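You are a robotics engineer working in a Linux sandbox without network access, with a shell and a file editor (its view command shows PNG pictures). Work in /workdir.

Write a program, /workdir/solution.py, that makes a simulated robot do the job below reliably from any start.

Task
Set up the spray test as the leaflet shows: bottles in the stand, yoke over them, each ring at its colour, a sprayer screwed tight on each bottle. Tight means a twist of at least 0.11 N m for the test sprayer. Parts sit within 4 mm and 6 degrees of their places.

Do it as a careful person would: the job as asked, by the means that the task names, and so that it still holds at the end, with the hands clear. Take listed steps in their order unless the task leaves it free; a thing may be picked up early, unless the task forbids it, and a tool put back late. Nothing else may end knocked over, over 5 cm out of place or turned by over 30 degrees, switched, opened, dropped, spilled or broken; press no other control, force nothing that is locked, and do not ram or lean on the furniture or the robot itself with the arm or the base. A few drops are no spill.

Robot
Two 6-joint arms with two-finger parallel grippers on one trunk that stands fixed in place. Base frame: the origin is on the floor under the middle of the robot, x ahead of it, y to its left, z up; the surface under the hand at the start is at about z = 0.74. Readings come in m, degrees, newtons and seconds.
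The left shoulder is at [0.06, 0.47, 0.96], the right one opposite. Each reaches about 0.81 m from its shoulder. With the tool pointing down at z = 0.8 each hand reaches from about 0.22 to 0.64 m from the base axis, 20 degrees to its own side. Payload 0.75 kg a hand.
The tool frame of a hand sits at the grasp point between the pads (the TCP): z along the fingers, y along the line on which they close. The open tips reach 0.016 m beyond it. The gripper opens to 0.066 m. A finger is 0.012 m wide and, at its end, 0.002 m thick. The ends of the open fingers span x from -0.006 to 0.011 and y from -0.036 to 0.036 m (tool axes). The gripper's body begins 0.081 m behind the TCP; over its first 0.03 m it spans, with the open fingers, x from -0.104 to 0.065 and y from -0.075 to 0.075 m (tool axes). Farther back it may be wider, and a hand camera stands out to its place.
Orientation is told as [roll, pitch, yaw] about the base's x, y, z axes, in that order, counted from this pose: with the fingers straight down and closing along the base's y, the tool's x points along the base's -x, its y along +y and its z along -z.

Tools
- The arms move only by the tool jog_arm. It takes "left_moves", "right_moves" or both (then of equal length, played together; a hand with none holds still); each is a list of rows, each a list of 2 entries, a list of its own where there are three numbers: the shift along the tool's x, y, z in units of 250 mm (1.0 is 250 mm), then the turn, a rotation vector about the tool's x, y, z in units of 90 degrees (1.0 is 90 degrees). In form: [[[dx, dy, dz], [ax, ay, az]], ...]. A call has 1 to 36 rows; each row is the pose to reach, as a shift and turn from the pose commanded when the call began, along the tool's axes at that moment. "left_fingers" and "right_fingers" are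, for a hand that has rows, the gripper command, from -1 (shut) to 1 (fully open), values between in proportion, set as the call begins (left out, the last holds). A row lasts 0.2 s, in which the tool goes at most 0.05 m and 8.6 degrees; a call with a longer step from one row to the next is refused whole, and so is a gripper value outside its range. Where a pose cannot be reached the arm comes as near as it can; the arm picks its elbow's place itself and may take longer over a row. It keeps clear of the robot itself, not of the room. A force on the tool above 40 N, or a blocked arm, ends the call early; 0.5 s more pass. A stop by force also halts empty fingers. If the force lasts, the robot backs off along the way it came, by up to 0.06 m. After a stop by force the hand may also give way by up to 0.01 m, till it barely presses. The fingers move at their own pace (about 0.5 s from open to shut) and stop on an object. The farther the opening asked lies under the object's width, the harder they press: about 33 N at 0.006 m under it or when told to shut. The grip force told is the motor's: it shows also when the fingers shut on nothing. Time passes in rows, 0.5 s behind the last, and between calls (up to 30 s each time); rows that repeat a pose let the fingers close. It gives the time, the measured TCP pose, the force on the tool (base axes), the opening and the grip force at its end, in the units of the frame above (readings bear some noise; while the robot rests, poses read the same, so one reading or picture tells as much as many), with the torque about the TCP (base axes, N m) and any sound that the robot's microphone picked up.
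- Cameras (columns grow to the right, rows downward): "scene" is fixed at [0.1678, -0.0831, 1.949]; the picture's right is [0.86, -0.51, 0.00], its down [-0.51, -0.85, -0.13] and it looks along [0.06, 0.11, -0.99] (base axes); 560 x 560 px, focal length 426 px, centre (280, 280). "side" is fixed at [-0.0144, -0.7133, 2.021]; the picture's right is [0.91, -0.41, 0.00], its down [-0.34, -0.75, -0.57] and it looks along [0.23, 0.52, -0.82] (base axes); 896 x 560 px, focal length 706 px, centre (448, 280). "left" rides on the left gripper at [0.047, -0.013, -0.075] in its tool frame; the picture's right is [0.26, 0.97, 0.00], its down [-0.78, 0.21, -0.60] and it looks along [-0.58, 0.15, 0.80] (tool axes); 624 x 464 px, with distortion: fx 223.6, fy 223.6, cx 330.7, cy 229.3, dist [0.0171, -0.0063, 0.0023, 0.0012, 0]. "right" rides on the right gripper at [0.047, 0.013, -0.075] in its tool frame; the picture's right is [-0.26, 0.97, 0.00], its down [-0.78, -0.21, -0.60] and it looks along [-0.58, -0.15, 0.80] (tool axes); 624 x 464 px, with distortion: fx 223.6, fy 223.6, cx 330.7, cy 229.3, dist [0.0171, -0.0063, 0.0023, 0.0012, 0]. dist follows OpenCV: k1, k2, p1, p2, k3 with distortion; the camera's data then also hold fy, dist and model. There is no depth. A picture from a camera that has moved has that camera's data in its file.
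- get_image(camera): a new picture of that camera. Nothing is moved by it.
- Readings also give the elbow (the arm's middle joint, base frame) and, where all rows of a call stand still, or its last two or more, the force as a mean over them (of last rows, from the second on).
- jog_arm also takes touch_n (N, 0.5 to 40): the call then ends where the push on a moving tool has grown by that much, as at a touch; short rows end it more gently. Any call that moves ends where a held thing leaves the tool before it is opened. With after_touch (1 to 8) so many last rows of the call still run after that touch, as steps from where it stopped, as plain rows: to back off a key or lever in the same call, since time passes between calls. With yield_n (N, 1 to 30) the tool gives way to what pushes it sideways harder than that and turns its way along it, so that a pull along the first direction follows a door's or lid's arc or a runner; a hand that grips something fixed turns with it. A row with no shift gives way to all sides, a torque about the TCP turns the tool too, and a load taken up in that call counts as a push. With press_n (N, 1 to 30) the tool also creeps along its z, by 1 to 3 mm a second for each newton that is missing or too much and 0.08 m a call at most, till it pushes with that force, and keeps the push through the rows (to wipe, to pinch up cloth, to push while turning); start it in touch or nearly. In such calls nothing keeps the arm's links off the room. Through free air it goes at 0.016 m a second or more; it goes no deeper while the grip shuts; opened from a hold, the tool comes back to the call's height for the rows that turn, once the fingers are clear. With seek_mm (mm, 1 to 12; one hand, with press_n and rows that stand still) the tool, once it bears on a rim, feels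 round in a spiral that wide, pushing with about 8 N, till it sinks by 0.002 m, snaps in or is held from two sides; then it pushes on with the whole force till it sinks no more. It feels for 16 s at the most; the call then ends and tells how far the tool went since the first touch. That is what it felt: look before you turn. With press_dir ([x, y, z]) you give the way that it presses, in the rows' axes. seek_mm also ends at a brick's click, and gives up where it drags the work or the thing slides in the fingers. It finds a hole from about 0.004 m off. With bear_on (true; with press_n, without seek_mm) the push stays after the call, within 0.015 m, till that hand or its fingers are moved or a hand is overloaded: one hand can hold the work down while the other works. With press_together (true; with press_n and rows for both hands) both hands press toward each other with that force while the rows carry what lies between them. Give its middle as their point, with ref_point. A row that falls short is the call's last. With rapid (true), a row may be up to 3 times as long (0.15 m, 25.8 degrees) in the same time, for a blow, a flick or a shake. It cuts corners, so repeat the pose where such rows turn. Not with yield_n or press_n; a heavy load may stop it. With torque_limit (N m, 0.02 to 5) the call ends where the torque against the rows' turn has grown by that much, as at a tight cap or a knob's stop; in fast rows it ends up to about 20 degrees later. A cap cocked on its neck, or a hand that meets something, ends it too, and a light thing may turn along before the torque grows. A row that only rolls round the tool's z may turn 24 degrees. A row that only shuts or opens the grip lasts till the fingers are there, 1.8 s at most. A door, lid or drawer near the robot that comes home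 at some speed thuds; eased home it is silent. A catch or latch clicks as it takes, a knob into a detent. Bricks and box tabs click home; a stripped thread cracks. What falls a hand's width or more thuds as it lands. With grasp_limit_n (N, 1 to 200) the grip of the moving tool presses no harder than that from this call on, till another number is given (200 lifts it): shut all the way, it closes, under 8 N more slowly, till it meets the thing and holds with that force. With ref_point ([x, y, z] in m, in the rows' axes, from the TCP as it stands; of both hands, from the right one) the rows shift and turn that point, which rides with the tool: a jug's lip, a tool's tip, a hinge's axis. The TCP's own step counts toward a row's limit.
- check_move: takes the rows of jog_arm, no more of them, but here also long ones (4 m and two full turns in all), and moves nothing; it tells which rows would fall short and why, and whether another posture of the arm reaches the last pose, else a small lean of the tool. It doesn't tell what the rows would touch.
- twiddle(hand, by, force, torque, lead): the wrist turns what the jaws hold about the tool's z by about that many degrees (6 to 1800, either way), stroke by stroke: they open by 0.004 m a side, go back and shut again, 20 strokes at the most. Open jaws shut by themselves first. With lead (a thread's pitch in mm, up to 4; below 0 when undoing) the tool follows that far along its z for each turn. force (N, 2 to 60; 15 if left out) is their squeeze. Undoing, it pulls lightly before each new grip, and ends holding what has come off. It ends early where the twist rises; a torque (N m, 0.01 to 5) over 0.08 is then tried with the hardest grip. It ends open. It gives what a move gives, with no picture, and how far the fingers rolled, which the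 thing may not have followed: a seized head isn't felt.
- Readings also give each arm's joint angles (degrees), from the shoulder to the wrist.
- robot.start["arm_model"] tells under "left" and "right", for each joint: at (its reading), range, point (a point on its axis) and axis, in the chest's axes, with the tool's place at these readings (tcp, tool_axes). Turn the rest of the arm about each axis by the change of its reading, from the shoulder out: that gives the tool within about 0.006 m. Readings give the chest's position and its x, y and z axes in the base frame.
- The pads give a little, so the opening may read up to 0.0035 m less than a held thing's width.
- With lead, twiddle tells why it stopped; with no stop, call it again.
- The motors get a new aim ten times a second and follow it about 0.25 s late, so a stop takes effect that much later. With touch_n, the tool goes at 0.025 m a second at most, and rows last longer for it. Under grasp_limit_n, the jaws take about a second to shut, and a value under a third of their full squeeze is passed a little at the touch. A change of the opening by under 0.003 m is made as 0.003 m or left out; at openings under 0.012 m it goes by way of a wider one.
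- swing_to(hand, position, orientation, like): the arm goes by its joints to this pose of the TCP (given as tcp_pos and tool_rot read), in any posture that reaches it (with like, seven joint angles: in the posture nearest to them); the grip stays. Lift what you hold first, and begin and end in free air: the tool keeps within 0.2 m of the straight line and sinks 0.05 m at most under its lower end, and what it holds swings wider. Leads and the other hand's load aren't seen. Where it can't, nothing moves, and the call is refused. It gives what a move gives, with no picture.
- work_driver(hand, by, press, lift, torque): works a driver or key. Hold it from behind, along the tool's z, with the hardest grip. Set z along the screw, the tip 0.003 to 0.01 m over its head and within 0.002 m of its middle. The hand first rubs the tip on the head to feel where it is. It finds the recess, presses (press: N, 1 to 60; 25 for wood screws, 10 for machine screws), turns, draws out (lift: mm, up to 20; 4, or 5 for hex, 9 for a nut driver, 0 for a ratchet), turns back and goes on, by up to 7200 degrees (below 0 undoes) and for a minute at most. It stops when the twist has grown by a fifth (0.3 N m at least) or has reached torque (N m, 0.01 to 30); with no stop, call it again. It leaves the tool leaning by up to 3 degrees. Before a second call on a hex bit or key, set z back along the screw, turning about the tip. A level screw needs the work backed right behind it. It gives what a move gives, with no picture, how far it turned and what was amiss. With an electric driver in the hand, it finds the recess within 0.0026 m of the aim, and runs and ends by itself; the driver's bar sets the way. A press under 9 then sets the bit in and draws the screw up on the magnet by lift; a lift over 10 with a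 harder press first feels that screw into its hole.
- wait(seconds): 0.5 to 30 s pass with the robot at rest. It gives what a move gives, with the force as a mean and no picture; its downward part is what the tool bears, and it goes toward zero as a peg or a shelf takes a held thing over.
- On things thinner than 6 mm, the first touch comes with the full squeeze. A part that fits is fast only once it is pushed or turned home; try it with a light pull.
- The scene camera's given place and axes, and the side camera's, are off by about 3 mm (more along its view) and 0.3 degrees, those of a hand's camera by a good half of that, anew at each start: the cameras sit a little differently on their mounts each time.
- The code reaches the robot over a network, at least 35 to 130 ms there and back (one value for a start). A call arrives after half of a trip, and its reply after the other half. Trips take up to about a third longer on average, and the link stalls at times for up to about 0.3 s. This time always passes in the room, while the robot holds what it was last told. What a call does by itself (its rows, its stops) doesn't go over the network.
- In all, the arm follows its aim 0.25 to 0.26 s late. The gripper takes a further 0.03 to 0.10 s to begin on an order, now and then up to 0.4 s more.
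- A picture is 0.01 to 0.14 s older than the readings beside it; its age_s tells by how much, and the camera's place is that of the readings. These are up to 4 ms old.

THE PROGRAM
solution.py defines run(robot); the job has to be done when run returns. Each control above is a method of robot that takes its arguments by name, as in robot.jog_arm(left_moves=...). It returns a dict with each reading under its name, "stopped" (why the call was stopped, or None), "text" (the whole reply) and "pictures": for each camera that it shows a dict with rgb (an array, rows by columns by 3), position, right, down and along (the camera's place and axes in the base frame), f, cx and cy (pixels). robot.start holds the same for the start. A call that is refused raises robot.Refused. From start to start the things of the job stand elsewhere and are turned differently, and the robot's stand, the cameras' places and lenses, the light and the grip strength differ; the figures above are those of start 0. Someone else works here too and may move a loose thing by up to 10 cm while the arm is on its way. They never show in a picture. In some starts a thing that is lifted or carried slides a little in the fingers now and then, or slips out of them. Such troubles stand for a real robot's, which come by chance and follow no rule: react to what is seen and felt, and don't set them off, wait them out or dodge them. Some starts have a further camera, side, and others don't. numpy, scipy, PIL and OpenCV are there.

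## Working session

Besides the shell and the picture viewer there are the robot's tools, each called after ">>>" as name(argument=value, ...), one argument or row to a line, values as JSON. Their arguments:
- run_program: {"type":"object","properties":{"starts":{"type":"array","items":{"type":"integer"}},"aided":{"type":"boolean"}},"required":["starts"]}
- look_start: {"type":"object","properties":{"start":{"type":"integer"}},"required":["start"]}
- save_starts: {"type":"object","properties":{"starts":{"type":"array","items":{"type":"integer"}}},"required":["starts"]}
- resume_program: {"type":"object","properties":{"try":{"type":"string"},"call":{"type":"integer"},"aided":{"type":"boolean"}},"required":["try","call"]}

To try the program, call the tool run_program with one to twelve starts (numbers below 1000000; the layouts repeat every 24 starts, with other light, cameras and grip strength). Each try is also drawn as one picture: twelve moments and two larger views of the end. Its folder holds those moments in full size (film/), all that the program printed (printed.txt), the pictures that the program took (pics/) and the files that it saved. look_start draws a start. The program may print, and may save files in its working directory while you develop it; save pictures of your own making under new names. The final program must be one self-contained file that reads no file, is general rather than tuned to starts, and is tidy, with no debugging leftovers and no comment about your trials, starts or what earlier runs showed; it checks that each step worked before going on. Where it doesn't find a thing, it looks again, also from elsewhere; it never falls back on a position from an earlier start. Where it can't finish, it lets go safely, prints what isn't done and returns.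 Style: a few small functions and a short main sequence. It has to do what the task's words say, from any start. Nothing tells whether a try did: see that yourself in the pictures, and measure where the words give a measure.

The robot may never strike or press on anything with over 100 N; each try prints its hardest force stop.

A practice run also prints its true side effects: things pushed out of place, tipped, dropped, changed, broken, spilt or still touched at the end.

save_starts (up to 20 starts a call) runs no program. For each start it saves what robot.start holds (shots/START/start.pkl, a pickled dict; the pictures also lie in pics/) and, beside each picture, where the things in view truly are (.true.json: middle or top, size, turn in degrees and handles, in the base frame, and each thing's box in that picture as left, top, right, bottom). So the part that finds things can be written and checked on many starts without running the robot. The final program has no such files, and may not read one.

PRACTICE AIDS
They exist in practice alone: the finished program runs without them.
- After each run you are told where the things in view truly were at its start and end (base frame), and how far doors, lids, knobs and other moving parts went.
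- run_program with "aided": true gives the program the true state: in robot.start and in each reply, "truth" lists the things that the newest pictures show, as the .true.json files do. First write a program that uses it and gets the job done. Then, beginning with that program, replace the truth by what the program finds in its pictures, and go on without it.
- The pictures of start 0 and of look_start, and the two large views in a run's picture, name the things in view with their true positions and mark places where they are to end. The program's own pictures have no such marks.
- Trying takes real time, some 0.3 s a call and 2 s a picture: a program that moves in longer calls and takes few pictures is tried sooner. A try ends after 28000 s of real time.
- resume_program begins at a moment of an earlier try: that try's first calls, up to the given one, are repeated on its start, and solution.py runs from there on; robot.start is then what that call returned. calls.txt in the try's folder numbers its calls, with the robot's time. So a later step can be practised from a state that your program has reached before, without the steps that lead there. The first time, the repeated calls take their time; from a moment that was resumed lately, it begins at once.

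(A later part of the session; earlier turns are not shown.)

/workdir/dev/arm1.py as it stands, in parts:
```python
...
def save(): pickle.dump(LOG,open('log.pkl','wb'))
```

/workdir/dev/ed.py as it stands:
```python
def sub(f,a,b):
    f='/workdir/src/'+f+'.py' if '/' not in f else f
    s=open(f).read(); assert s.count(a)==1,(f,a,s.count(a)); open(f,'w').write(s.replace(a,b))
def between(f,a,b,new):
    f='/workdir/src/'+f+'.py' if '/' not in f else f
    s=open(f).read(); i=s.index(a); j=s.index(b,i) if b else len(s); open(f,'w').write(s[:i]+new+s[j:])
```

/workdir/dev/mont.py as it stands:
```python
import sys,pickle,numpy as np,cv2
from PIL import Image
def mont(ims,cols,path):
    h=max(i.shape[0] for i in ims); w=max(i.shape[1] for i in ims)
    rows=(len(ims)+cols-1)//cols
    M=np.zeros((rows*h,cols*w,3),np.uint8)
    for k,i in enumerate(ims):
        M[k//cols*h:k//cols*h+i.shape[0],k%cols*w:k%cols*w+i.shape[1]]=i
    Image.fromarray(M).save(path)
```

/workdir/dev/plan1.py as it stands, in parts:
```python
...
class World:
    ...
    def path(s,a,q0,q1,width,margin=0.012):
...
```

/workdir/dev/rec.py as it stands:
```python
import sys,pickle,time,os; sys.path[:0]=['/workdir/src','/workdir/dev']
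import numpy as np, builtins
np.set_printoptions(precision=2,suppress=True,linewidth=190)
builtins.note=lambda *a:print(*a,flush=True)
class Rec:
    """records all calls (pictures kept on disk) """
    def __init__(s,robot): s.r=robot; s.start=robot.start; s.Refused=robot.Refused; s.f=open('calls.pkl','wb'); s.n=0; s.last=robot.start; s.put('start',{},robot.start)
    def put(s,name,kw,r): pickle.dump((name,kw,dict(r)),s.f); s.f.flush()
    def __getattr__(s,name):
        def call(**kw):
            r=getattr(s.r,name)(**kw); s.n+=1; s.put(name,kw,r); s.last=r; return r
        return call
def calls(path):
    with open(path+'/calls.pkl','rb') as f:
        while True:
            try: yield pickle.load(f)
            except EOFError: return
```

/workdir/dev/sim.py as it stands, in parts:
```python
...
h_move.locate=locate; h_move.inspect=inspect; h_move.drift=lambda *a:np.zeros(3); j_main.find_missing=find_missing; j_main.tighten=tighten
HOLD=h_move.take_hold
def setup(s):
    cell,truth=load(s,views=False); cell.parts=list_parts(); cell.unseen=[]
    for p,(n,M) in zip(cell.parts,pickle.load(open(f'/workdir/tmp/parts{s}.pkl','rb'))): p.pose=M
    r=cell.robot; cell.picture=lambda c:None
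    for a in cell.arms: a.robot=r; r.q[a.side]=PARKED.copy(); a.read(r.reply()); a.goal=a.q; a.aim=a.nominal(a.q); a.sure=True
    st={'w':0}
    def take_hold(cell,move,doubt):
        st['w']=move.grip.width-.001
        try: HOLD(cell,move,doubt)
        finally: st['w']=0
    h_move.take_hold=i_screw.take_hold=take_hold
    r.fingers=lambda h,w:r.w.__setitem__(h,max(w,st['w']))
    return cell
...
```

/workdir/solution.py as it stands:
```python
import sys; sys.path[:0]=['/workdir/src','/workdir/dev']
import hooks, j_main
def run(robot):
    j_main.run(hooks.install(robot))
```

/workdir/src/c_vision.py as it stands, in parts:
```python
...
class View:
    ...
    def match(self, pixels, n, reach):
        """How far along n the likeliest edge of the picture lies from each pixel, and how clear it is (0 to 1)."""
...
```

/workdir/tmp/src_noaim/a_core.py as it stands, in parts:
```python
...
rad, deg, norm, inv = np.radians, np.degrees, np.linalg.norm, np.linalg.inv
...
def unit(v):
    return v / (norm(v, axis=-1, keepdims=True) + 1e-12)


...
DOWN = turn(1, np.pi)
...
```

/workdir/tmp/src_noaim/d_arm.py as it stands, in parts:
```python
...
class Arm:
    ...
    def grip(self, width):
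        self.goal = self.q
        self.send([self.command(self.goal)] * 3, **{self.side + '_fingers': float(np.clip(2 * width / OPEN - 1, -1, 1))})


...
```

```bash
cd /workdir; cp tmp/sol_035.py solution.py
for s in 24 29; do echo "#### $s"; grep -n -A60 -m1 "=== turn" runs/036_start$s/log.txt | grep -v "feel miss\|drift\|   crank" | cut -c1-220 | head -50; done
```

```text
#### 24
341:[ 333  752] === turn left grip 0 cost 0.4 tilt 0 from 166 to -88
342-[ 337  763]       TRUE [([0.438, 0.135, 0.841], 165.0, 0), ([0.413, -0.253, 0.837], -180.0, 0)]
343-[ 337  763] locate sprayer share 0.75 count 158 [-0.27 -0.5   0.56] [-0.08  0.14 -1.22]
346-[ 341  771] shut 26.2
347-[ 342  774]    !! call 342 stopped stopped in row 14 (left hand): the arm was blocked; the commanded pose is now the measured one
348-[ 342  774] SETBACK the left arm was stopped: stopped in row 14 (left hand): the arm was blocked; the commanded pose is now the measured one
350-[ 351  789]       TRUE [([0.438, 0.136, 0.841], 168.0, 0), ([0.413, -0.253, 0.837], -180.0, 0)]
351-[ 353  793]       TRUE [([0.437, 0.136, 0.841], 160.0, 0), ([0.413, -0.253, 0.837], -180.0, 0)]
352-[ 355  799]       TRUE [([0.437, 0.136, 0.841], 160.0, 0), ([0.413, -0.253, 0.837], -180.0, 0)]
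353-[ 357  804]       TRUE [([0.437, 0.136, 0.841], 160.0, 0), ([0.413, -0.253, 0.837], -180.0, 0)]
354-[ 358  804]       TRUE [([0.437, 0.136, 0.841], 160.0, 0), ([0.413, -0.253, 0.837], -180.0, 0)]
355-[ 358  804] recall sprayer
356-[ 358  804]    credible? [0.44 0.14 0.84] share 0.63 agreement 0.38 views 4.3
357-[ 358  804] === turn left grip 0 cost 0.4 tilt 0 from 160 to -88
358-[ 362  815]       TRUE [([0.437, 0.136, 0.841], 160.0, 0), ([0.413, -0.253, 0.837], -180.0, 0)]
359-[ 362  815] locate sprayer share 0.76 count 157 [-0.82  0.22  0.26] [-0.24  0.19 -0.28]
362-[ 366  822] shut 26.2
363-[ 367  826]    !! call 367 stopped stopped in row 16 (left hand): the arm was blocked; the commanded pose is now the measured one
364-[ 367  826] SETBACK the left arm was stopped: stopped in row 16 (left hand): the arm was blocked; the commanded pose is now the measured one
366-[ 375  842]       TRUE [([0.437, 0.136, 0.841], 168.0, 0), ([0.413, -0.253, 0.837], -180.0, 0)]
367-[ 377  848]       TRUE [([0.437, 0.136, 0.841], 168.0, 0), ([0.413, -0.253, 0.837], -180.0, 0)]
368-[ 379  851]       TRUE [([0.437, 0.136, 0.841], 168.0, 0), ([0.413, -0.253, 0.837], -180.0, 0)]
369-[ 381  857]       TRUE [([0.437, 0.136, 0.841], 168.0, 0), ([0.413, -0.253, 0.837], -180.0, 0)]
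370-[ 382  857]       TRUE [([0.437, 0.136, 0.841], 168.0, 0), ([0.413, -0.253, 0.837], -180.0, 0)]
371-[ 382  857] recall sprayer
372-[ 382  857]    credible? [0.44 0.14 0.84] share 0.71 agreement 0.22 views 4.4
373-[ 382  857] === turn left grip 0 cost 0.4 tilt 0 from 169 to -88
374-[ 386  868]       TRUE [([0.437, 0.136, 0.841], 168.0, 0), ([0.413, -0.253, 0.837], -180.0, 0)]
375-[ 386  868] locate sprayer share 0.76 count 156 [-1.17  0.43  0.45] [ 0.    0.05 -0.75]
378-[ 390  875] shut 26.2
379-[ 392  884]    turned miss [ 0.29 -1.01  0.98] [-0.22 -0.29 -0.11] force [ 2.9 -3.   0.5] heading -88.2
380-[ 395  888]       TRUE [([0.445, 0.127, 0.841], -86.0, 0), ([0.413, -0.253, 0.837], -180.0, 0)]
381-[ 395  888] locate sprayer share 0.80 count 158 [-0.32 -1.06  0.62] [0.35 0.43 2.62]
382-[ 395  888] turned back to -85.5
383-[ 395  888] crank left tilt 0 yaw -85 idle 6 steps 109
#### 29
383:[ 374  820] === turn right grip 0 cost 2.5 tilt 30 from -143 to -88
384-[ 376  822]       TRUE [([0.538, -0.071, 0.841], -142.0, 0)]
385-[ 376  822] locate sprayer share 0.69 count 221 [-1.03 -0.58  0.48] [ 0.14  0.08 -0.15]
388-[ 380  830] shut 26.4
389-[ 381  835]    !! call 381 stopped stopped in row 22 (right hand): the arm was blocked; the commanded pose is now the measured one
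390-[ 381  835] SETBACK the right arm was stopped: stopped in row 22 (right hand): the arm was blocked; the commanded pose is now the measured one
392-[ 390  852]       TRUE [([0.543, -0.074, 0.841], -97.0, 0)]
393-[ 392  859]       TRUE [([0.543, -0.074, 0.841], -97.0, 0)]
394-[ 394  863]       TRUE [([0.543, -0.074, 0.841], -97.0, 0)]
395-[ 396  870]       TRUE [([0.543, -0.074, 0.841], -97.0, 0)]
396-[ 397  870]       TRUE [([0.543, -0.074, 0.841], -97.0, 0)]
397-[ 397  870] recall sprayer
398-[ 397  870]    credible? [ 0.54 -0.09  0.84] share 0.65 agreement 0.40 views 4.3
399-[ 397  870] === turn right grip 0 cost 0.7 tilt 45 from -97 to -88
400-[ 400  878]       TRUE [([0.543, -0.074, 0.841], -97.0, 0)]
401-[ 400  878] locate sprayer share 0.70 count 229 [-0.94 -0.77  0.37] [ 0.11  0.41 -0.6 ]
404-[ 404  886] shut 26.4
405-[ 405  888]    turned miss [0.12 0.04 2.42] [0.18 0.08 0.01] force [-0.1 -0.8 -0.2] heading -88.3
406-[ 408  892]       TRUE [([0.544, -0.074, 0.841], -87.0, 0)]
407-[ 408  892] locate sprayer share 0.71 count 228 [-1.09 -0.68  0.3 ] [0.16 0.72 0.17]
408-[ 408  892] turned back to -88.2
409-[ 408  892] crank right tilt 32 yaw -88 idle 9 steps 109
442-[ 447  964]       TRUE [([0.536, -0.065, 0.837], 174.0, 0)]
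443-[ 447  964] cranked 108 False share 0.89 gone 455 turned 457 lean 2.2 [-2.4   1.52 -3.97]
```

```bash
cd /workdir; for s in 24 29 42 44; do echo "#### $s"; grep "=== turn\|turned miss\|turned back\|cranked\|SETBACK\|!!\|=== move spr" runs/036_start$s/log.txt | cut -c1-190 | head -44; done
```

```text
#### 24
[ 196  444] === move sprayer ASIDE left grip 4 cost 8.0 tilt 42/36 [ 0.35 -0.13  0.78] [0.55 0.4  0.76]
[ 219  506] === move sprayer ASIDE left grip 2 cost 7.0 tilt 10/0 [ 0.31 -0.09  0.76] [0.51 0.5  0.76]
[ 305  692] === move sprayer blue left grip 1 cost 2.6 tilt 12/80 [0.41 0.39 0.76] [0.44 0.13 0.86]
[ 333  752] === turn left grip 0 cost 0.4 tilt 0 from 166 to -88
[ 342  774]    !! call 342 stopped stopped in row 14 (left hand): the arm was blocked; the commanded pose is now the measured one
[ 342  774] SETBACK the left arm was stopped: stopped in row 14 (left hand): the arm was blocked; the commanded pose is now the measured one
[ 358  804] === turn left grip 0 cost 0.4 tilt 0 from 160 to -88
[ 367  826]    !! call 367 stopped stopped in row 16 (left hand): the arm was blocked; the commanded pose is now the measured one
[ 367  826] SETBACK the left arm was stopped: stopped in row 16 (left hand): the arm was blocked; the commanded pose is now the measured one
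[ 382  857] === turn left grip 0 cost 0.4 tilt 0 from 169 to -88
[ 392  884]    turned miss [ 0.29 -1.01  0.98] [-0.22 -0.29 -0.11] force [ 2.9 -3.   0.5] heading -88.2
[ 395  888] turned back to -85.5
[ 434  964] cranked 108 False share 0.66 gone 500 turned 495 lean 0.6 [-1.23  0.2  -3.77]
[ 453  997] cranked 17 True share 0.70 gone 25 turned 17 lean 0.9 [-1.54  0.51 -0.45]
[ 468 1023] cranked 12 True share 0.63 gone 5 turned 2 lean 0.5 [-0.86  0.46 -1.15]
[ 468 1023] === move sprayer red right grip 0 cost 1.2 tilt 30/30 [ 0.41 -0.25  0.84] [0.44 0.03 0.86]
[ 496 1080] === turn left grip 0 cost 1.1 tilt 30 from -128 to -88
[ 506 1110]    turned miss [-4.65 -1.95 -0.09] [ 0.4  -2.97 -5.91] force [ 4.6 -4.5  2.7] heading -94.0
[ 509 1114] turned back to -121.3
[ 509 1114] === turn left grip 0 cost 0.6 tilt 30 from -121 to -88
[ 517 1132]    turned miss [-3.64 -1.99 -0.08] [ 0.29 -3.21 -6.11] force [ 5.6 -4.2  0.3] heading -94.2
[ 520 1136] turned back to -121.2
[ 520 1136] === turn left grip 0 cost 0.6 tilt 30 from -121 to -88
[ 528 1153]    turned miss [-3.44 -1.63 -0.35] [ 0.44 -3.03 -5.99] force [ 4.9 -4.4  0.6] heading -94.1
[ 531 1157] turned back to -121.1
[ 531 1157] === turn left grip 0 cost 0.6 tilt 30 from -121 to -88
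[ 539 1174]    turned miss [-3.14 -1.67  0.02] [ 0.25 -3.3  -6.08] force [ 5.8 -4.3  2.8] heading -94.2
[ 542 1178] turned back to -121.2
[ 542 1178] === turn left grip 0 cost 0.6 tilt 30 from -121 to -88
[ 550 1196]    turned miss [-2.23  0.97  0.45] [ 0.66 -2.99 -5.91] force [1.7 1.5 4.8] heading -94.0
[ 553 1200] turned back to -121.0
[ 553 1200] === turn left grip 0 cost 0.6 tilt 30 from -121 to -88
[ 561 1218]    turned miss [-3.5  -1.89 -0.09] [ 0.63 -3.15 -6.15] force [ 4.2 -1.7  1. ] heading -94.2
[ 564 1222] turned back to -121.5
[ 564 1222] === turn left grip 0 cost 0.6 tilt 30 from -121 to -88
[ 572 1240]    turned miss [-3.49 -1.69 -0.28] [ 0.37 -3.19 -6.13] force [ 2.1 -0.8  0.1] heading -94.2
[ 575 1244] turned back to -121.7
[ 575 1244] === turn left grip 0 cost 0.7 tilt 30 from -122 to -88
[ 583 1264]    turned miss [-2.5   1.43  0.16] [ 0.74 -2.87 -5.73] force [3.2 1.7 3.7] heading -93.8
[ 586 1268] turned back to -121.0
[ 586 1268] === turn left grip 0 cost 0.6 tilt 30 from -121 to -88
[ 594 1284]    turned miss [-2.05  0.82  0.17] [ 0.62 -2.95 -5.76] force [2.8 0.7 2.8] heading -93.9
[ 597 1288] turned back to -121.3
[ 635 1362] cranked 110 True share 0.68 gone 465 turned 457 lean 0.3 [-0.99  0.36 -2.41]
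#### 29
[  72  170] === move sprayer ASIDE right grip 2 cost 6.8 tilt 4/0 [ 0.53 -0.31  0.76] [ 0.34 -0.6   0.76]
[ 300  666] === move sprayer ASIDE right grip 1 cost 6.8 tilt 20/18 [ 0.42 -0.37  0.77] [0.36 0.05 0.76]
[ 345  764] === move sprayer blue right grip 0 cost 1.3 tilt 30/30 [ 0.51 -0.47  0.84] [ 0.54 -0.08  0.86]
[ 374  820] === turn right grip 0 cost 2.5 tilt 30 from -143 to -88
[ 381  835]    !! call 381 stopped stopped in row 22 (right hand): the arm was blocked; the commanded pose is now the measured one
[ 381  835] SETBACK the right arm was stopped: stopped in row 22 (right hand): the arm was blocked; the commanded pose is now the measured one
[ 397  870] === turn right grip 0 cost 0.7 tilt 45 from -97 to -88
[ 405  888]    turned miss [0.12 0.04 2.42] [0.18 0.08 0.01] force [-0.1 -0.8 -0.2] heading -88.3
[ 408  892] turned back to -88.2
[ 447  964] cranked 108 False share 0.89 gone 455 turned 457 lean 2.2 [-2.4   1.52 -3.97]
[ 464  993] cranked 14 True share 0.69 gone 25 turned 15 lean 0.4 [-0.99  0.25 -0.79]
[ 477 1020]    !! call 477 heard: thud
[ 478 1020] cranked 10 True share 0.18 gone 5 turned 99 lean 4.0 [0.95 2.2  3.37]
[ 478 1020] SETBACK the sprayer is not to be seen after turning it
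[ 481 1031]    !! call 481 heard: thud, thud
[ 487 1048]    !! call 487 heard: thud
[ 489 1048] === move sprayer blue left grip 1 cost 3.1 tilt 35/60 [0.35 0.02 0.76] [ 0.54 -0.08  0.86]
[ 549 1208]    !! call 549 stopped stopped in row 16 (right hand): the held thing left the tool; the commanded pose is now the measured one
[ 550 1209] SETBACK the right arm was stopped: stopped in row 16 (right hand): the held thing left the tool; the commanded pose is now the measured one
[ 707 1590] SETBACK not to be seen: blue ring
#### 42
[ 257  571] === move sprayer ASIDE right grip 4 cost 10.9 tilt 45/40 [ 0.45 -0.36  0.76] [0.37 0.22 0.76]
[ 279  633] SETBACK the sprayer is not where it should be
[ 313  706] === move sprayer ASIDE left grip 4 cost 8.0 tilt 43/60 [ 0.41 -0.2   0.78] [0.51 0.55 0.76]
[ 357  811] === move sprayer blue left grip 1 cost 2.7 tilt 10/80 [0.57 0.52 0.76] [0.54 0.13 0.86]
[ 386  873] === turn left grip 0 cost 6.3 tilt 45 from -1 to 36
[ 396  900]    turned miss [-2.3  -4.3   0.31] [ 2.23  1.08 -3.38] force [ 1.1 -2.8  2.8] heading 32.4
[ 399  903] turned back to 4.5
[ 399  903] === turn left grip 0 cost 6.4 tilt 30 from 5 to 34
[ 407  922]    turned miss [-3.46 -3.38  0.93] [ 1.85  1.47 -4.32] force [-5.2  7.3 -3.4] heading 29.9
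[ 410  926] turned back to 33.5
[ 410  926] === turn left grip 0 cost 8.3 tilt 45 from 34 to 41
[ 419  949]    turned miss [ 0.29 -0.86  0.93] [ 0.08 -0.16 -0.02] force [-1.   1.2 -2.1] heading 40.9
[ 422  953] turned back to 40.8
[ 422  953] === turn left grip 1 cost 7.2 tilt 70 from 41 to 100
[ 430  976] SETBACK the fingers do not get around the sprayer
[ 592 1410] SETBACK not to be seen: sprayer
[ 592 1410] === move sprayer blue right grip 1 cost 7.0 tilt 3/0 [ 0.4  -0.08  0.76] [ 0.39 -0.15  0.76]
[ 612 1476] === move sprayer blue left grip 2 cost 3.8 tilt 29/90 [ 0.38 -0.16  0.76] [0.54 0.13 0.86]
[ 616 1494]    !! call 616 stopped stopped in row 35 (left hand): the arm was blocked (hand on something outside); the commanded pose is now the measured one
[ 617 1495] SETBACK the left arm was stopped: stopped in row 35 (left hand): the arm was blocked (hand on something outside); the commanded pose is now the measured one
[ 619 1499] === move sprayer blue left grip 2 cost 3.9 tilt 44/90 [ 0.38 -0.16  0.76] [0.54 0.13 0.86]
[ 630 1522]    !! call 630 stopped stopped in row 8 (left hand): the held thing left the tool; the commanded pose is now the measured one
[ 631 1523]    !! call 631 heard: thud
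[ 631 1523] SETBACK the left arm was stopped: stopped in row 8 (left hand): the held thing left the tool; the commanded pose is now the measured one
#### 44
[ 264  610] === move sprayer blue right grip 2 cost 8.5 tilt 14/15 [ 0.58 -0.41  0.76] [0.34 0.08 0.76]
[ 287  670] === move sprayer blue left grip 1 cost 2.9 tilt 26/70 [0.35 0.1  0.76] [0.55 0.03 0.86]
[ 316  738] === turn left grip 0 cost 7.2 tilt 60 from -8 to 14
[ 326  763]    turned miss [-0.78 -4.1  -0.41] [ 1.42  0.05 -1.65] force [ 2.2 -0.3 -2.7] heading 12.5
[ 329  767] turned back to -3.3
[ 329  767] === turn left grip 0 cost 7.5 tilt 60 from -3 to 19
[ 337  788]    turned miss [-0.53 -2.4   0.51] [ 0.57  0.06 -0.99] force [-0.6  2.7  0.1] heading 18.1
[ 340  792] turned back to 17.4
[ 340  792] === turn right grip 0 cost 5.6 tilt 45 from 17 to 77
[ 351  826]    turned miss [1.   0.09 6.54] [ 0.21 -0.01 -0.24] force [-5.4 -4.5 -1.3] heading 77.2
[ 354  831] turned back to 76.3
[ 354  831] === turn left grip 0 cost 5.7 tilt 60 from 76 to 120
[ 362  858]    !! call 362 stopped stopped in row 18 (left hand): the held thing left the tool; the commanded pose is now the measured one
[ 362  858] SETBACK the left arm was stopped: stopped in row 18 (left hand): the held thing left the tool; the commanded pose is now the measured one
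[ 378  888] === turn left grip 0 cost 3.6 tilt 46 from 123 to -170
[ 387  914]    turned miss [4.47 0.26 3.42] [ 1.08 -0.75 -1.65] force [1.5 0.1 5.6] heading -171.3
[ 390  918] SETBACK the sprayer is not where it should be
[ 393  927]    !! call 393 heard: thud
[ 394  931]    !! call 394 heard: thud, thud, thud
[ 545 1303] SETBACK not to be seen: sprayer
[ 545 1303] === move sprayer blue right grip 2 cost 9.3 tilt 90/45 [ 0.52 -0.3   0.84] [0.38 0.2  0.76]
[ 566 1360] === move sprayer blue right grip 0 cost 3.0 tilt 60/60 [ 0.52 -0.35  0.84] [0.55 0.03 0.86]
[ 593 1414] === turn left grip 1 cost 4.3 tilt 70 from -157 to -115
[ 603 1445]    turned miss [-2.81 -0.54 -0.58] [ 0.36 -0.5  -0.63] force [1.8 1.5 0.2] heading -115.9
[ 606 1449] turned back to -116.9
[ 606 1449] === turn left grip 1 cost 2.3 tilt 70 from -117 to -88
[ 615 1469]    turned miss [-1.31  0.22 -0.13] [ 0.12  0.11 -0.14] force [ 0.5  0.1 -0.5] heading -87.8
[ 618 1473] turned back to -89.7
[ 657 1552] cranked 108 False share 0.88 gone 485 turned 471 lean 0.6 [-0.42  0.04 -4.25]
[ 680 1594] cranked 23 True share 0.72 gone 50 turned 42 lean 0.2 [-0.75  0.18 -0.43]
[ 696 1626] cranked 12 True share 0.57 gone 5 turned 1 lean 0.3 [-1.14  0.31 -0.75]
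[ 696 1626] === move sprayer red right grip 2 cost 5.5 tilt 60/90 [0.4  0.2  0.76] [ 0.55 -0.07  0.86]
```

```bash
cd /workdir; cp -r src tmp/src_aim; rm -rf src; cp -r tmp/src_noaim src; cp dev/sim.py tmp/sim_aim.py
PYTHONPATH=dev python - <<'E'
from ed import *
between('/workdir/dev/sim.py',"    st={'w':0}\n","    r.fingers=","""    st={'w':0}; f0=h_move.fetch
    def fetch(cell,move):
        st['w']=move.grip.width-.001
        try: f0(cell,move)
        finally: st['w']=0
    j_main.fetch=fetch
""")
sub('/workdir/dev/sim.py','HOLD=h_move.take_hold\n','')
E
awk -F'[][ ]+' '$2>=444 && $2<=482' runs/036_start29/log.txt | cut -c1-200; cat dev/pics.py; ls runs/036_start29/pics | awk -F_ '$1>=440 && $1<=490' | grep png
```

```text
[ 447  964]       TRUE [([0.536, -0.065, 0.837], 174.0, 0)]
[ 447  964] cranked 108 False share 0.89 gone 455 turned 457 lean 2.2 [-2.4   1.52 -3.97]
[ 447  964] crank right tilt 24 yaw 175 idle 6 steps 25
[ 450  970]    feel miss [-0.06  0.05  2.7 ] [ 0.24 -0.34 -0.03] force [2.4 1.7 0.9]
[ 451  972]    feel miss [-0.09 -0.54 -0.48] [-0.04 -0.15 -0.09] force [ 2.8  1.8 -0.3]
[ 452  974]    feel miss [-0.63 -0.77  0.5 ] [-0.01 -0.29 -0.05] force [ 0.8  0.6 -0.7]
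[ 453  976]    crank 2 lag 0.3 push 0.9 z 0.6 [2.6 1.2 0.3]
[ 454  978]    crank 4 lag 0.8 push 0.5 z -1.1 [ 0.2 -0.5  0.6]
[ 455  979]    crank 6 lag 0.2 push 1.8 z 2.9 [-0.8 -2.3 -1.4]
[ 456  981]    crank 8 lag 2.8 push 1.7 z -0.5 [-1.8 -2.1 -0.5]
[ 457  983]    crank 10 lag 5.1 push 4.1 z 0.1 [-2.4 -4.2 -1.2]
[ 458  985]    crank 12 lag 6.8 push 8.0 z -0.9 [-5.1 -7.4 -2. ]
[ 459  986]    crank 13 lag 7.7 push 6.8 z -0.9 [-2.6 -6.4  1.6]
[ 460  988]    crank 14 lag 10.5 push 17.0 z -1.0 [ -9. -15.   0.]
[ 464  993]       TRUE [([0.537, -0.064, 0.837], 159.0, 0)]
[ 464  993] cranked 14 True share 0.69 gone 25 turned 15 lean 0.4 [-0.99  0.25 -0.79]
[ 464  993] crank right tilt 32 yaw 160 idle 6 steps 25
[ 467 1001]    feel miss [ 0.09 -0.46  1.58] [ 0.15 -0.1   0.  ] force [ 0.  -1.5 -0.8]
[ 468 1003]    feel miss [-0.51  0.08  1.06] [0.19 0.09 0.22] force [1.7 1.3 0.5]
[ 469 1005]    feel miss [-0.54 -0.21  1.14] [ 0.04 -0.    0.11] force [-1.3 -0.1  0.1]
[ 470 1007]    crank 2 lag 0.7 push -0.1 z 0.7 [-2.8 -1.3 -0.9]
[ 471 1009]    crank 4 lag 2.2 push 0.8 z -0.5 [-2.  -1.5 -1.6]
[ 472 1010]    crank 6 lag 1.3 push 0.7 z 0.1 [-1.9 -1.  -0.8]
[ 473 1012]    crank 8 lag 5.7 push 4.8 z -0.6 [-3.3 -4.7 -1. ]
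[ 474 1014]    crank 10 lag 10.2 push 15.7 z -1.4 [ -9.7 -13.9   0.2]
[ 477 1020]    !! call 477 heard: thud
[ 478 1020]       TRUE []
[ 478 1020] cranked 10 True share 0.18 gone 5 turned 99 lean 4.0 [0.95 2.2  3.37]
[ 478 1020] SETBACK the sprayer is not to be seen after turning it
[ 481 1031]    !! call 481 heard: thud, thud
[ 482 1031]       TRUE []
"""montage of the raw pictures of a run between two call numbers: pics.py run from to [cols] [scale] [cams]"""
import sys; sys.path[:0]=['/workdir/dev']
from mont import *
from rec import calls
from viz import label
d='/workdir/runs/'+sys.argv[1]; a,b=int(sys.argv[2]),int(sys.argv[3]); cols=int(sys.argv[4]) if len(sys.argv)>4 else 3; k=float(sys.argv[5]) if len(sys.argv)>5 else .7
cams=sys.argv[6].split(',') if len(sys.argv)>6 else ['left','right']; ims=[]
for n,(nm,kw,r) in enumerate(calls(d)):
    if n>b: break
    if n>=a and nm=='get_image' and kw['camera'] in cams: ims.append(label(cv2.resize(r['pictures'][kw['camera']]['rgb'],None,fx=k,fy=k,interpolation=cv2.INTER_AREA),'%d %s'%(n,kw['camera'])))
mont(ims,cols,'/workdir/tmp/m.png'); print(len(ims))
441_right.png
443_scene.png
444_side.png
447_right.png
455_right.png
```

```bash
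cd /workdir; export OMP_NUM_THREADS=1; python dev/pics.py 036_start29 445 482 3 0.85; python - <<'E'
import sys; sys.path[:0]=['/workdir/dev','/workdir/src']
from rec import calls
import numpy as np
np.set_printoptions(precision=3,suppress=True,linewidth=200)
for n,(nm,kw,r) in enumerate(calls('/workdir/runs/036_start29')):
    if 456<=n<=483 and nm!='get_image': print(n,nm,len(kw.get('right_moves',[])),kw.get('right_fingers'),r['right_tcp_pos'],r['right_tool_rot'],'F',r['right_ft_force'],'w',r['right_gripper_width'],r['right_joint angles'])
    if nm=='get_image' and 445<n<490: print(n,[(t['name'][:12],t['centre'],t['tilt']) for t in r['truth'] if t['centre'][2]>.79 and t['centre'][0]>.5 and t['centre'][1]>-.15])
    if n>490: break
E
```

```text
4
447 [('blue lane ri', [0.544, -0.066, 0.844], 0), ('square test ', [0.543, -0.065, 0.807], 0), ('test sprayer', [0.536, -0.065, 0.837], 0), ('leaflet', [0.816, -0.108, 0.873], 0)]
456 jog_arm 6 None [0.5034, -0.0743, 0.9079] [0.4, -24.4, 42.7] F [-1.8, -2.1, -0.5] w 0.0 [41.4, 35.5, 0.0, 70.0, 1.2, 50.2, -2.0]
457 jog_arm 6 None [0.5039, -0.0698, 0.9085] [0.2, -24.4, 42.9] F [-2.4, -4.2, -1.2] w 0.0 [41.8, 36.2, 0.0, 68.6, 0.9, 50.9, -1.7]
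458 jog_arm 6 None [0.5051, -0.0651, 0.9075] [0.1, -24.1, 42.5] F [-5.1, -7.4, -2.0] w 0.0 [42.2, 37.4, 0.0, 66.6, 0.3, 52.0, -0.5]
459 jog_arm 5 None [0.5062, -0.063, 0.9075] [0.0, -23.9, 42.5] F [-2.6, -6.4, 1.6] w 0.0 [42.3, 37.9, 0.0, 65.5, 0.1, 52.7, -0.3]
460 jog_arm 5 None [0.507, -0.063, 0.9074] [0.0, -23.5, 42.4] F [-9.0, -15.0, 0.0] w 0.0 [42.3, 38.3, 0.0, 64.8, 0.0, 53.5, -0.1]
461 jog_arm 7 None [0.5036, -0.0674, 0.9086] [0.4, -24.9, 43.0] F [2.2, 2.5, 0.0] w 0.0 [41.9, 36.2, 0.0, 68.7, 1.1, 50.3, -1.7]
462 jog_arm 9 None [0.5016, -0.0695, 0.9461] [0.4, -24.3, 43.0] F [1.0, 1.0, -0.8] w 0.0 [41.9, 34.2, 0.0, 64.8, 1.0, 56.8, -1.6]
463 jog_arm 3 1.0 [0.5018, -0.0694, 0.9463] [0.4, -24.4, 43.0] F [0.6, -0.1, -0.5] w 0.066 [41.9, 34.1, 0.0, 64.8, 1.0, 56.7, -1.6]
464 [('blue lane ri', [0.544, -0.065, 0.844], 0), ('square test ', [0.544, -0.066, 0.807], 0), ('test sprayer', [0.537, -0.064, 0.837], 0), ('leaflet', [0.816, -0.108, 0.873], 0)]
465 jog_arm 19 None [0.5101, -0.0872, 0.9482] [32.9, 0.9, -46.6] F [2.9, 1.9, 0.4] w 0.066 [39.4, 28.1, 0.0, 77.5, 4.5, 41.7, 83.7]
466 jog_arm 3 -1.0 [0.5098, -0.0874, 0.9477] [32.9, 0.9, -46.5] F [0.7, 1.0, -0.6] w 0.0 [39.4, 28.0, 0.0, 77.7, 4.6, 41.6, 83.5]
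467 jog_arm 7 None [0.5101, -0.0876, 0.9362] [33.0, 0.9, -46.6] F [0.0, -1.5, -0.8] w 0.0 [39.4, 28.7, 0.0, 78.9, 4.7, 39.6, 83.4]
468 jog_arm 7 None [0.5094, -0.087, 0.9221] [32.8, 1.0, -46.4] F [1.7, 1.3, 0.5] w 0.0 [39.4, 29.7, 0.0, 80.0, 5.2, 37.7, 82.8]
469 jog_arm 7 None [0.5093, -0.0872, 0.9086] [32.7, 0.8, -46.5] F [-1.3, -0.1, 0.1] w 0.0 [39.5, 30.6, 0.0, 81.1, 4.9, 35.8, 83.0]
470 jog_arm 6 None [0.5053, -0.0825, 0.9082] [32.5, 1.0, -46.7] F [-2.8, -1.3, -0.9] w 0.0 [40.2, 30.8, 0.0, 80.9, 4.3, 35.9, 84.3]
471 jog_arm 6 None [0.5037, -0.077, 0.907] [32.7, 0.6, -46.8] F [-2.0, -1.5, -1.6] w 0.0 [41.0, 31.1, 0.0, 80.5, 3.1, 35.7, 86.0]
472 jog_arm 6 None [0.5024, -0.0693, 0.9077] [32.7, 0.7, -46.6] F [-1.9, -1.0, -0.8] w 0.0 [41.6, 31.9, 0.0, 79.1, 2.8, 36.4, 86.6]
473 jog_arm 6 None [0.5032, -0.0669, 0.907] [32.1, 0.5, -47.0] F [-3.3, -4.7, -1.0] w 0.0 [42.0, 32.6, 0.0, 77.8, 1.7, 37.5, 88.0]
474 jog_arm 6 None [0.5056, -0.0653, 0.9062] [31.6, 0.4, -47.1] F [-9.7, -13.9, 0.2] w 0.0 [42.0, 33.4, 0.0, 76.3, 1.3, 38.7, 88.3]
475 jog_arm 7 None [0.5038, -0.072, 0.9071] [32.8, 0.9, -46.6] F [1.3, 0.8, -1.4] w 0.0 [41.2, 31.8, 0.0, 79.5, 3.4, 36.0, 85.8]
476 jog_arm 9 None [0.5017, -0.0741, 0.939] [31.7, 0.7, -47.0] F [-0.8, -1.1, -3.5] w 0.0 [41.3, 29.6, 0.0, 76.4, 2.3, 42.4, 87.2]
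477 jog_arm 3 1.0 [0.5012, -0.0747, 0.9382] [31.5, 0.9, -47.1] F [0.7, 1.1, -1.6] w 0.0656 [41.3, 29.6, 0.0, 76.5, 2.5, 42.5, 87.2]
478 [('neck yoke', [0.502, -0.111, 0.891], 9), ('blue lane ri', [0.56, -0.056, 0.893], 8), ('square test ', [0.558, -0.056, 0.856], 2), ('test sprayer', [0.553, -0.052, 0.886], 2), ('leaflet', [0.816, -0.108, 0.873], 0)]
479 jog_arm 13 None [0.5012, -0.0761, 1.0319] [30.7, 1.1, -47.4] F [-0.8, -1.1, -5.1] w 0.0658 [41.2, 27.1, 0.0, 62.3, 2.0, 59.9, 88.4]
480 jog_arm 12 None [0.4997, -0.0781, 1.1357] [30.7, 1.4, -47.7] F [-1.2, -0.8, -3.5] w 0.0658 [41.1, 34.1, 0.0, 29.8, 1.9, 85.4, 89.5]
481 jog_arm 20 None [0.5144, -0.1844, 0.9317] [17.0, -32.7, 48.4] F [0.7, 0.8, -1.6] w 0.066 [21.5, 25.7, 0.0, 86.3, 38.4, 52.7, -51.6]
482 [('blue lane ri', [0.512, -0.118, 0.898], 25), ('square test ', [0.529, -0.109, 0.866], 32), ('test sprayer', [0.513, -0.122, 0.888], 32), ('leaflet', [0.816, -0.108, 0.873], 0)]
483 jog_arm 25 None [0.536, -0.1329, 0.9769] [-15.5, 9.1, -168.6] F [-0.1, -1.0, -1.1] w 0.066 [31.4, 39.1, 0.0, 48.7, 11.7, 78.5, -162.2]
484 [('neck yoke', [0.518, -0.091, 0.955], 39), ('blue lane ri', [0.53, -0.146, 0.901], 39), ('square test ', [0.53, -0.12, 0.875], 46), ('test sprayer', [0.536, -0.138, 0.898], 46), ('leaflet', [0.816, -0.108, 0.873], 0)]
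486 [('square test ', [0.546, -0.137, 0.883], 67), ('leaflet', [0.816, -0.108, 0.873], 0)]
488 []
489 []
```

View /workdir/tmp/m.png

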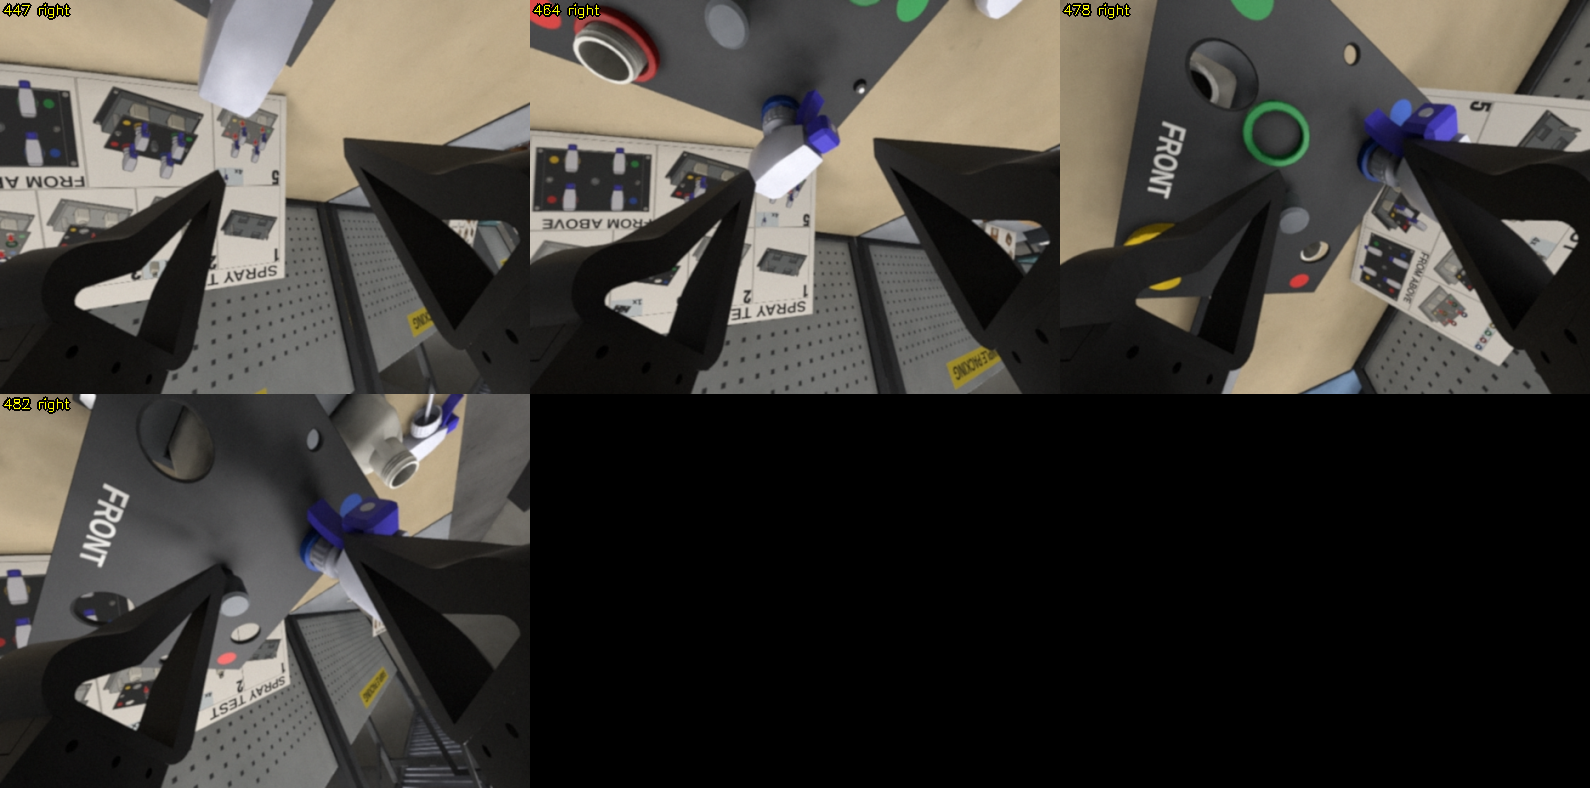

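```bash
cd /workdir; export OMP_NUM_THREADS=1; python dev/pics.py 036_start44 378 398 3 0.8; cp tmp/m.png tmp/a.png; python dev/pics.py 036_start42 421 440 3 0.8;  python -c "
from PIL import Image
a,b=Image.open('tmp/a.png'),Image.open('tmp/m.png'); a=a.crop((0,0,a.width,371)); b=b.crop((0,0,b.width,371)); c=Image.new('RGB',(max(a.width,b.width),742)); c.paste(a,(0,0)); c.paste(b,(0,371)); c.save('tmp/m.png')"
awk -F'[][ ]+' '$2>=378 && $2<=396' runs/036_start44/log.txt | cut -c1-200;  awk -F'[][ ]+' '$2>=422 && $2<=440' runs/036_start42/log.txt | cut -c1-200
```

```text
4
4
[ 378  888]       TRUE [([0.513, -0.297, 0.837], -180.0, 0), ([0.513, -0.353, 0.837], -180.0, 0), ([0.54, 0.04, 0.841], 123.0, 0)]
[ 378  888] recall sprayer
[ 378  888]    credible? [0.54 0.04 0.84] share 0.72 agreement 0.30 views 4.5
[ 378  888] === turn left grip 0 cost 3.6 tilt 46 from 123 to -170
[ 382  900]       TRUE [([0.513, -0.297, 0.837], -180.0, 0), ([0.513, -0.353, 0.837], -180.0, 0), ([0.54, 0.04, 0.841], 123.0, 0)]
[ 382  900] locate sprayer share 0.73 count 236 [-1.5   0.7   0.08] [-0.13  0.43  0.93]
[ 384  905]    feel miss [ 0.5   0.71 -0.09] [ 0.26 -0.07 -0.01] force [ 0.  -0.3 -0.5]
[ 385  907]    feel miss [ 0.25  1.61 -0.97] [0.24 0.24 0.31] force [ 0.1  0.5 -0.6]
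[ 386  909] shut 26.3
[ 387  914]    turned miss [4.47 0.26 3.42] [ 1.08 -0.75 -1.65] force [1.5 0.1 5.6] heading -171.3
[ 390  918]       TRUE [([0.513, -0.297, 0.837], -180.0, 0), ([0.513, -0.353, 0.837], -180.0, 0)]
[ 390  918] locate sprayer share 0.26 count 197 [-1.09  1.85 -0.85] [-1.29 -1.21  4.69]
[ 390  918] SETBACK the sprayer is not where it should be
[ 393  927]    !! call 393 heard: thud
[ 394  931]    !! call 394 heard: thud, thud, thud
[ 395  931]       TRUE [([0.513, -0.297, 0.837], -180.0, 0), ([0.513, -0.353, 0.837], -180.0, 0)]
[ 422  953]       TRUE [([0.549, 0.138, 0.841], 41.0, 0), ([0.513, -0.253, 0.837], -180.0, 0)]
[ 422  953] locate sprayer share 0.86 count 159 [ 0.95 -1.85  0.59] [-0.78 -0.33 -0.21]
[ 422  953] turned back to 40.8
[ 422  953] === turn left grip 1 cost 7.2 tilt 70 from 41 to 100
[ 428  971]       TRUE [([0.549, 0.138, 0.841], 41.0, 0), ([0.513, -0.253, 0.837], -180.0, 0)]
[ 428  971] locate sprayer share 0.79 count 268 [-0.09 -1.27  0.69] [0.16 0.16 0.08]
[ 430  976]    feel miss [11.4  10.31  6.46] [-0.96 -0.63  2.21] force [4.7 3.4 3.2]
[ 430  976] SETBACK the fingers do not get around the sprayer
[ 436  990]       TRUE [([0.535, 0.14, 0.859], 19.0, 19), ([0.513, -0.253, 0.837], -180.0, 0)]
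[ 438  995]       TRUE [([0.536, 0.14, 0.859], 21.0, 20), ([0.513, -0.253, 0.837], -180.0, 0)]
```

View /workdir/tmp/m.png

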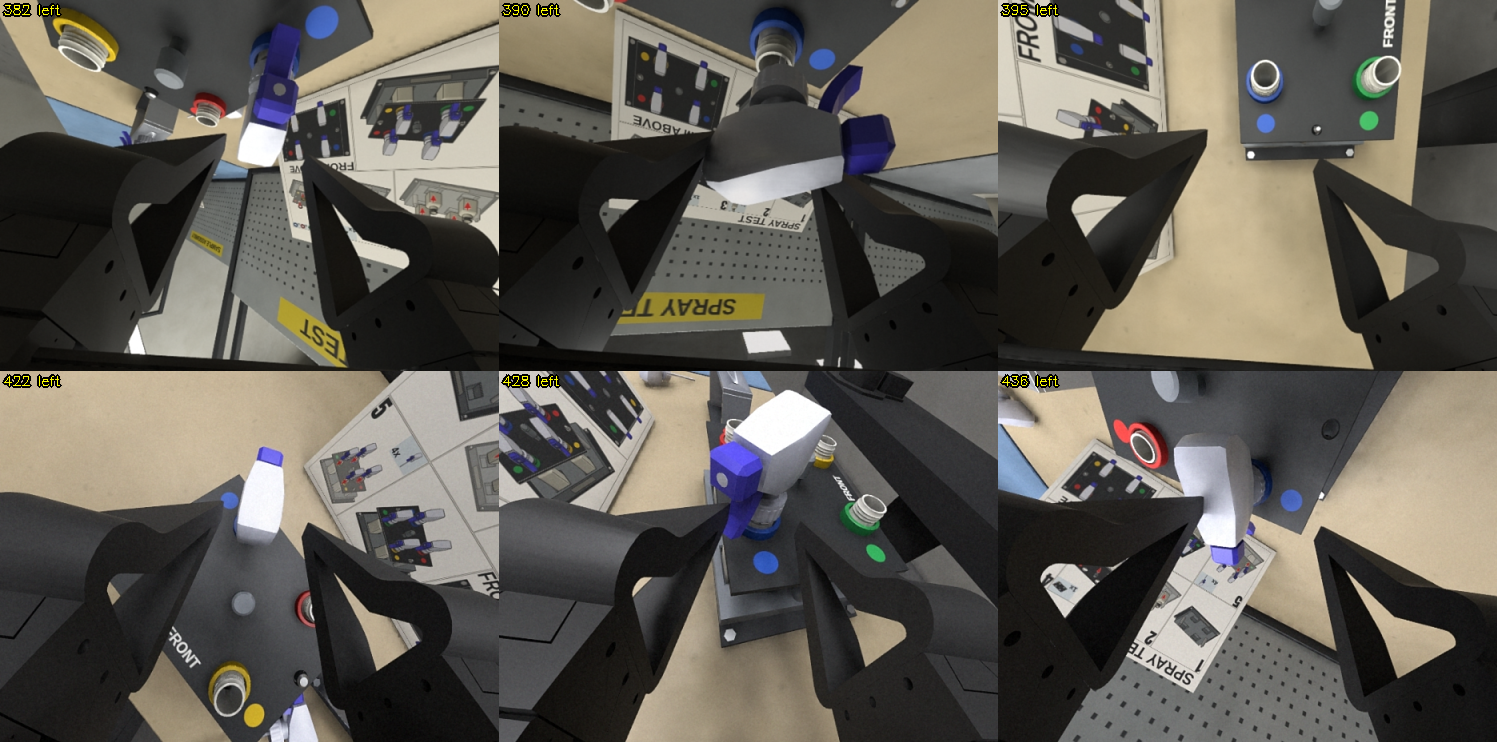

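```bash
cd /workdir; export OMP_NUM_THREADS=1; cat > tmp/t61.py <<'E'
import sys,glob,re,os; sys.path[:0]=['/workdir/dev','/workdir/src']
from rec import calls
from a_core import *
rows=[]
for d in sorted(glob.glob('/workdir/runs/03[0-46]_start*')):
    if not os.path.exists(d+'/calls.pkl'): continue
    ev=[];side=None;last=None
    for l in open(d+'/log.txt'):
        m=re.match(r'\[ *(\d+) +\d+\] (.*)',l)
        if not m: continue
        n,t=int(m[1]),m[2]
        if t.startswith('crank '): side=t.split()[1]
        if t.startswith('   crank'): last=(n,float(t.split()[3]),float(t.split()[5]))
        if t.startswith('cranked') and 'True' in t: ev.append((side,last,t.split()[4]))
    if not ev: continue
    R={}
    for n,(nm,kw,r) in enumerate(calls(d)):
        if nm!='get_image' and any(-3<=n-e[1][0]<=3 for e in ev): R[n]={k:v for k,v in r.items() if 'tcp' in k or 'rot' in k or 'force' in k}
    for side,(n,lag,push),share in ev:
        if n+2 not in R: continue
        r=R[n]; F=np.array(r[side+'_ft_force']); way=unit(-F*[1,1,0]); M=Rotation.from_euler('xyz',r[side+'_tool_rot'],degrees=True).as_matrix()@DOWN[:3,:3]
        rows.append((deg(np.arcsin(M[:,2]@way)),abs(M[:,1]@way),push,lag,1000*(R[n+2][side+'_tcp_pos'][2]-R[n+1][side+'_tcp_pos'][2]),R[n+2][side+'_ft_force'][2],float(share),d[-13:],n))
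A=np.array([r[:7] for r in rows]); print(len(A))
print('push pct',np.percentile(A[:,2],[5,25,50,75,95,100]).round(1),'lift pct',np.percentile(A[:,4],[0,1,5,25,50,95]).round(1),'Fz',np.percentile(A[:,5],[0,1,5,50,95]).round(1))
print(np.histogram2d(A[:,0],A[:,1],[[-60,-25,-10,10,25,60],[0,.4,.7,1.01]])[0])
for r in rows:
    if (r[0]>20 and r[1]>.6) or r[4]<34: print(np.round(r[:7],1),r[7:])
E
python tmp/t61.py
```

```text
193
push pct [ 6.3 10.  14.2 16.2 20.3 30.3] lift pct [27.4 30.2 36.  38.2 39.  41.3] Fz [-3.5 -2.4 -1.8 -0.3  1.4]
[[ 3.  2.  0.]
 [13.  5.  6.]
 [46. 24. 41.]
 [29.  7.  8.]
 [ 4.  3.  2.]]
[-29.7   0.5  14.7  14.5  27.4   0.4   0.8] ('s/031_start53', 458)
[23.6  0.9  8.2 17.3 38.4 -0.3  0.7] ('/032_start137', 484)
[28.2  0.7 18.1 15.8 37.  -0.4  0.7] ('/032_start140', 383)
[-32.6   0.2  15.4  10.3  28.4  -0.7   0.8] ('/032_start140', 451)
[23.1  0.8 13.2 10.5 38.6 -0.5  0.7] ('/033_start148', 407)
[-33.3   0.3  18.1  12.2  30.4   0.8   0.8] ('/033_start149', 398)
[24.4  0.9 15.3 19.4 39.   0.3  0.7] ('/033_start151', 336)
[20.5  0.9 17.6 18.4 40.7 -0.8  0.7] ('/033_start162', 641)
[25.1  0.8 16.9 20.7 40.7  0.4  0.9] ('/033_start166', 535)
[22.8  0.9 14.6 18.4 38.4  1.4  0.7] ('/034_start161', 481)
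[-21.5   0.7  11.7  16.1  31.1  -1.    0.7] ('/034_start164', 456)
[30.9  0.8 15.7 10.2 31.9 -3.5  0.2] ('s/036_start29', 474)
```

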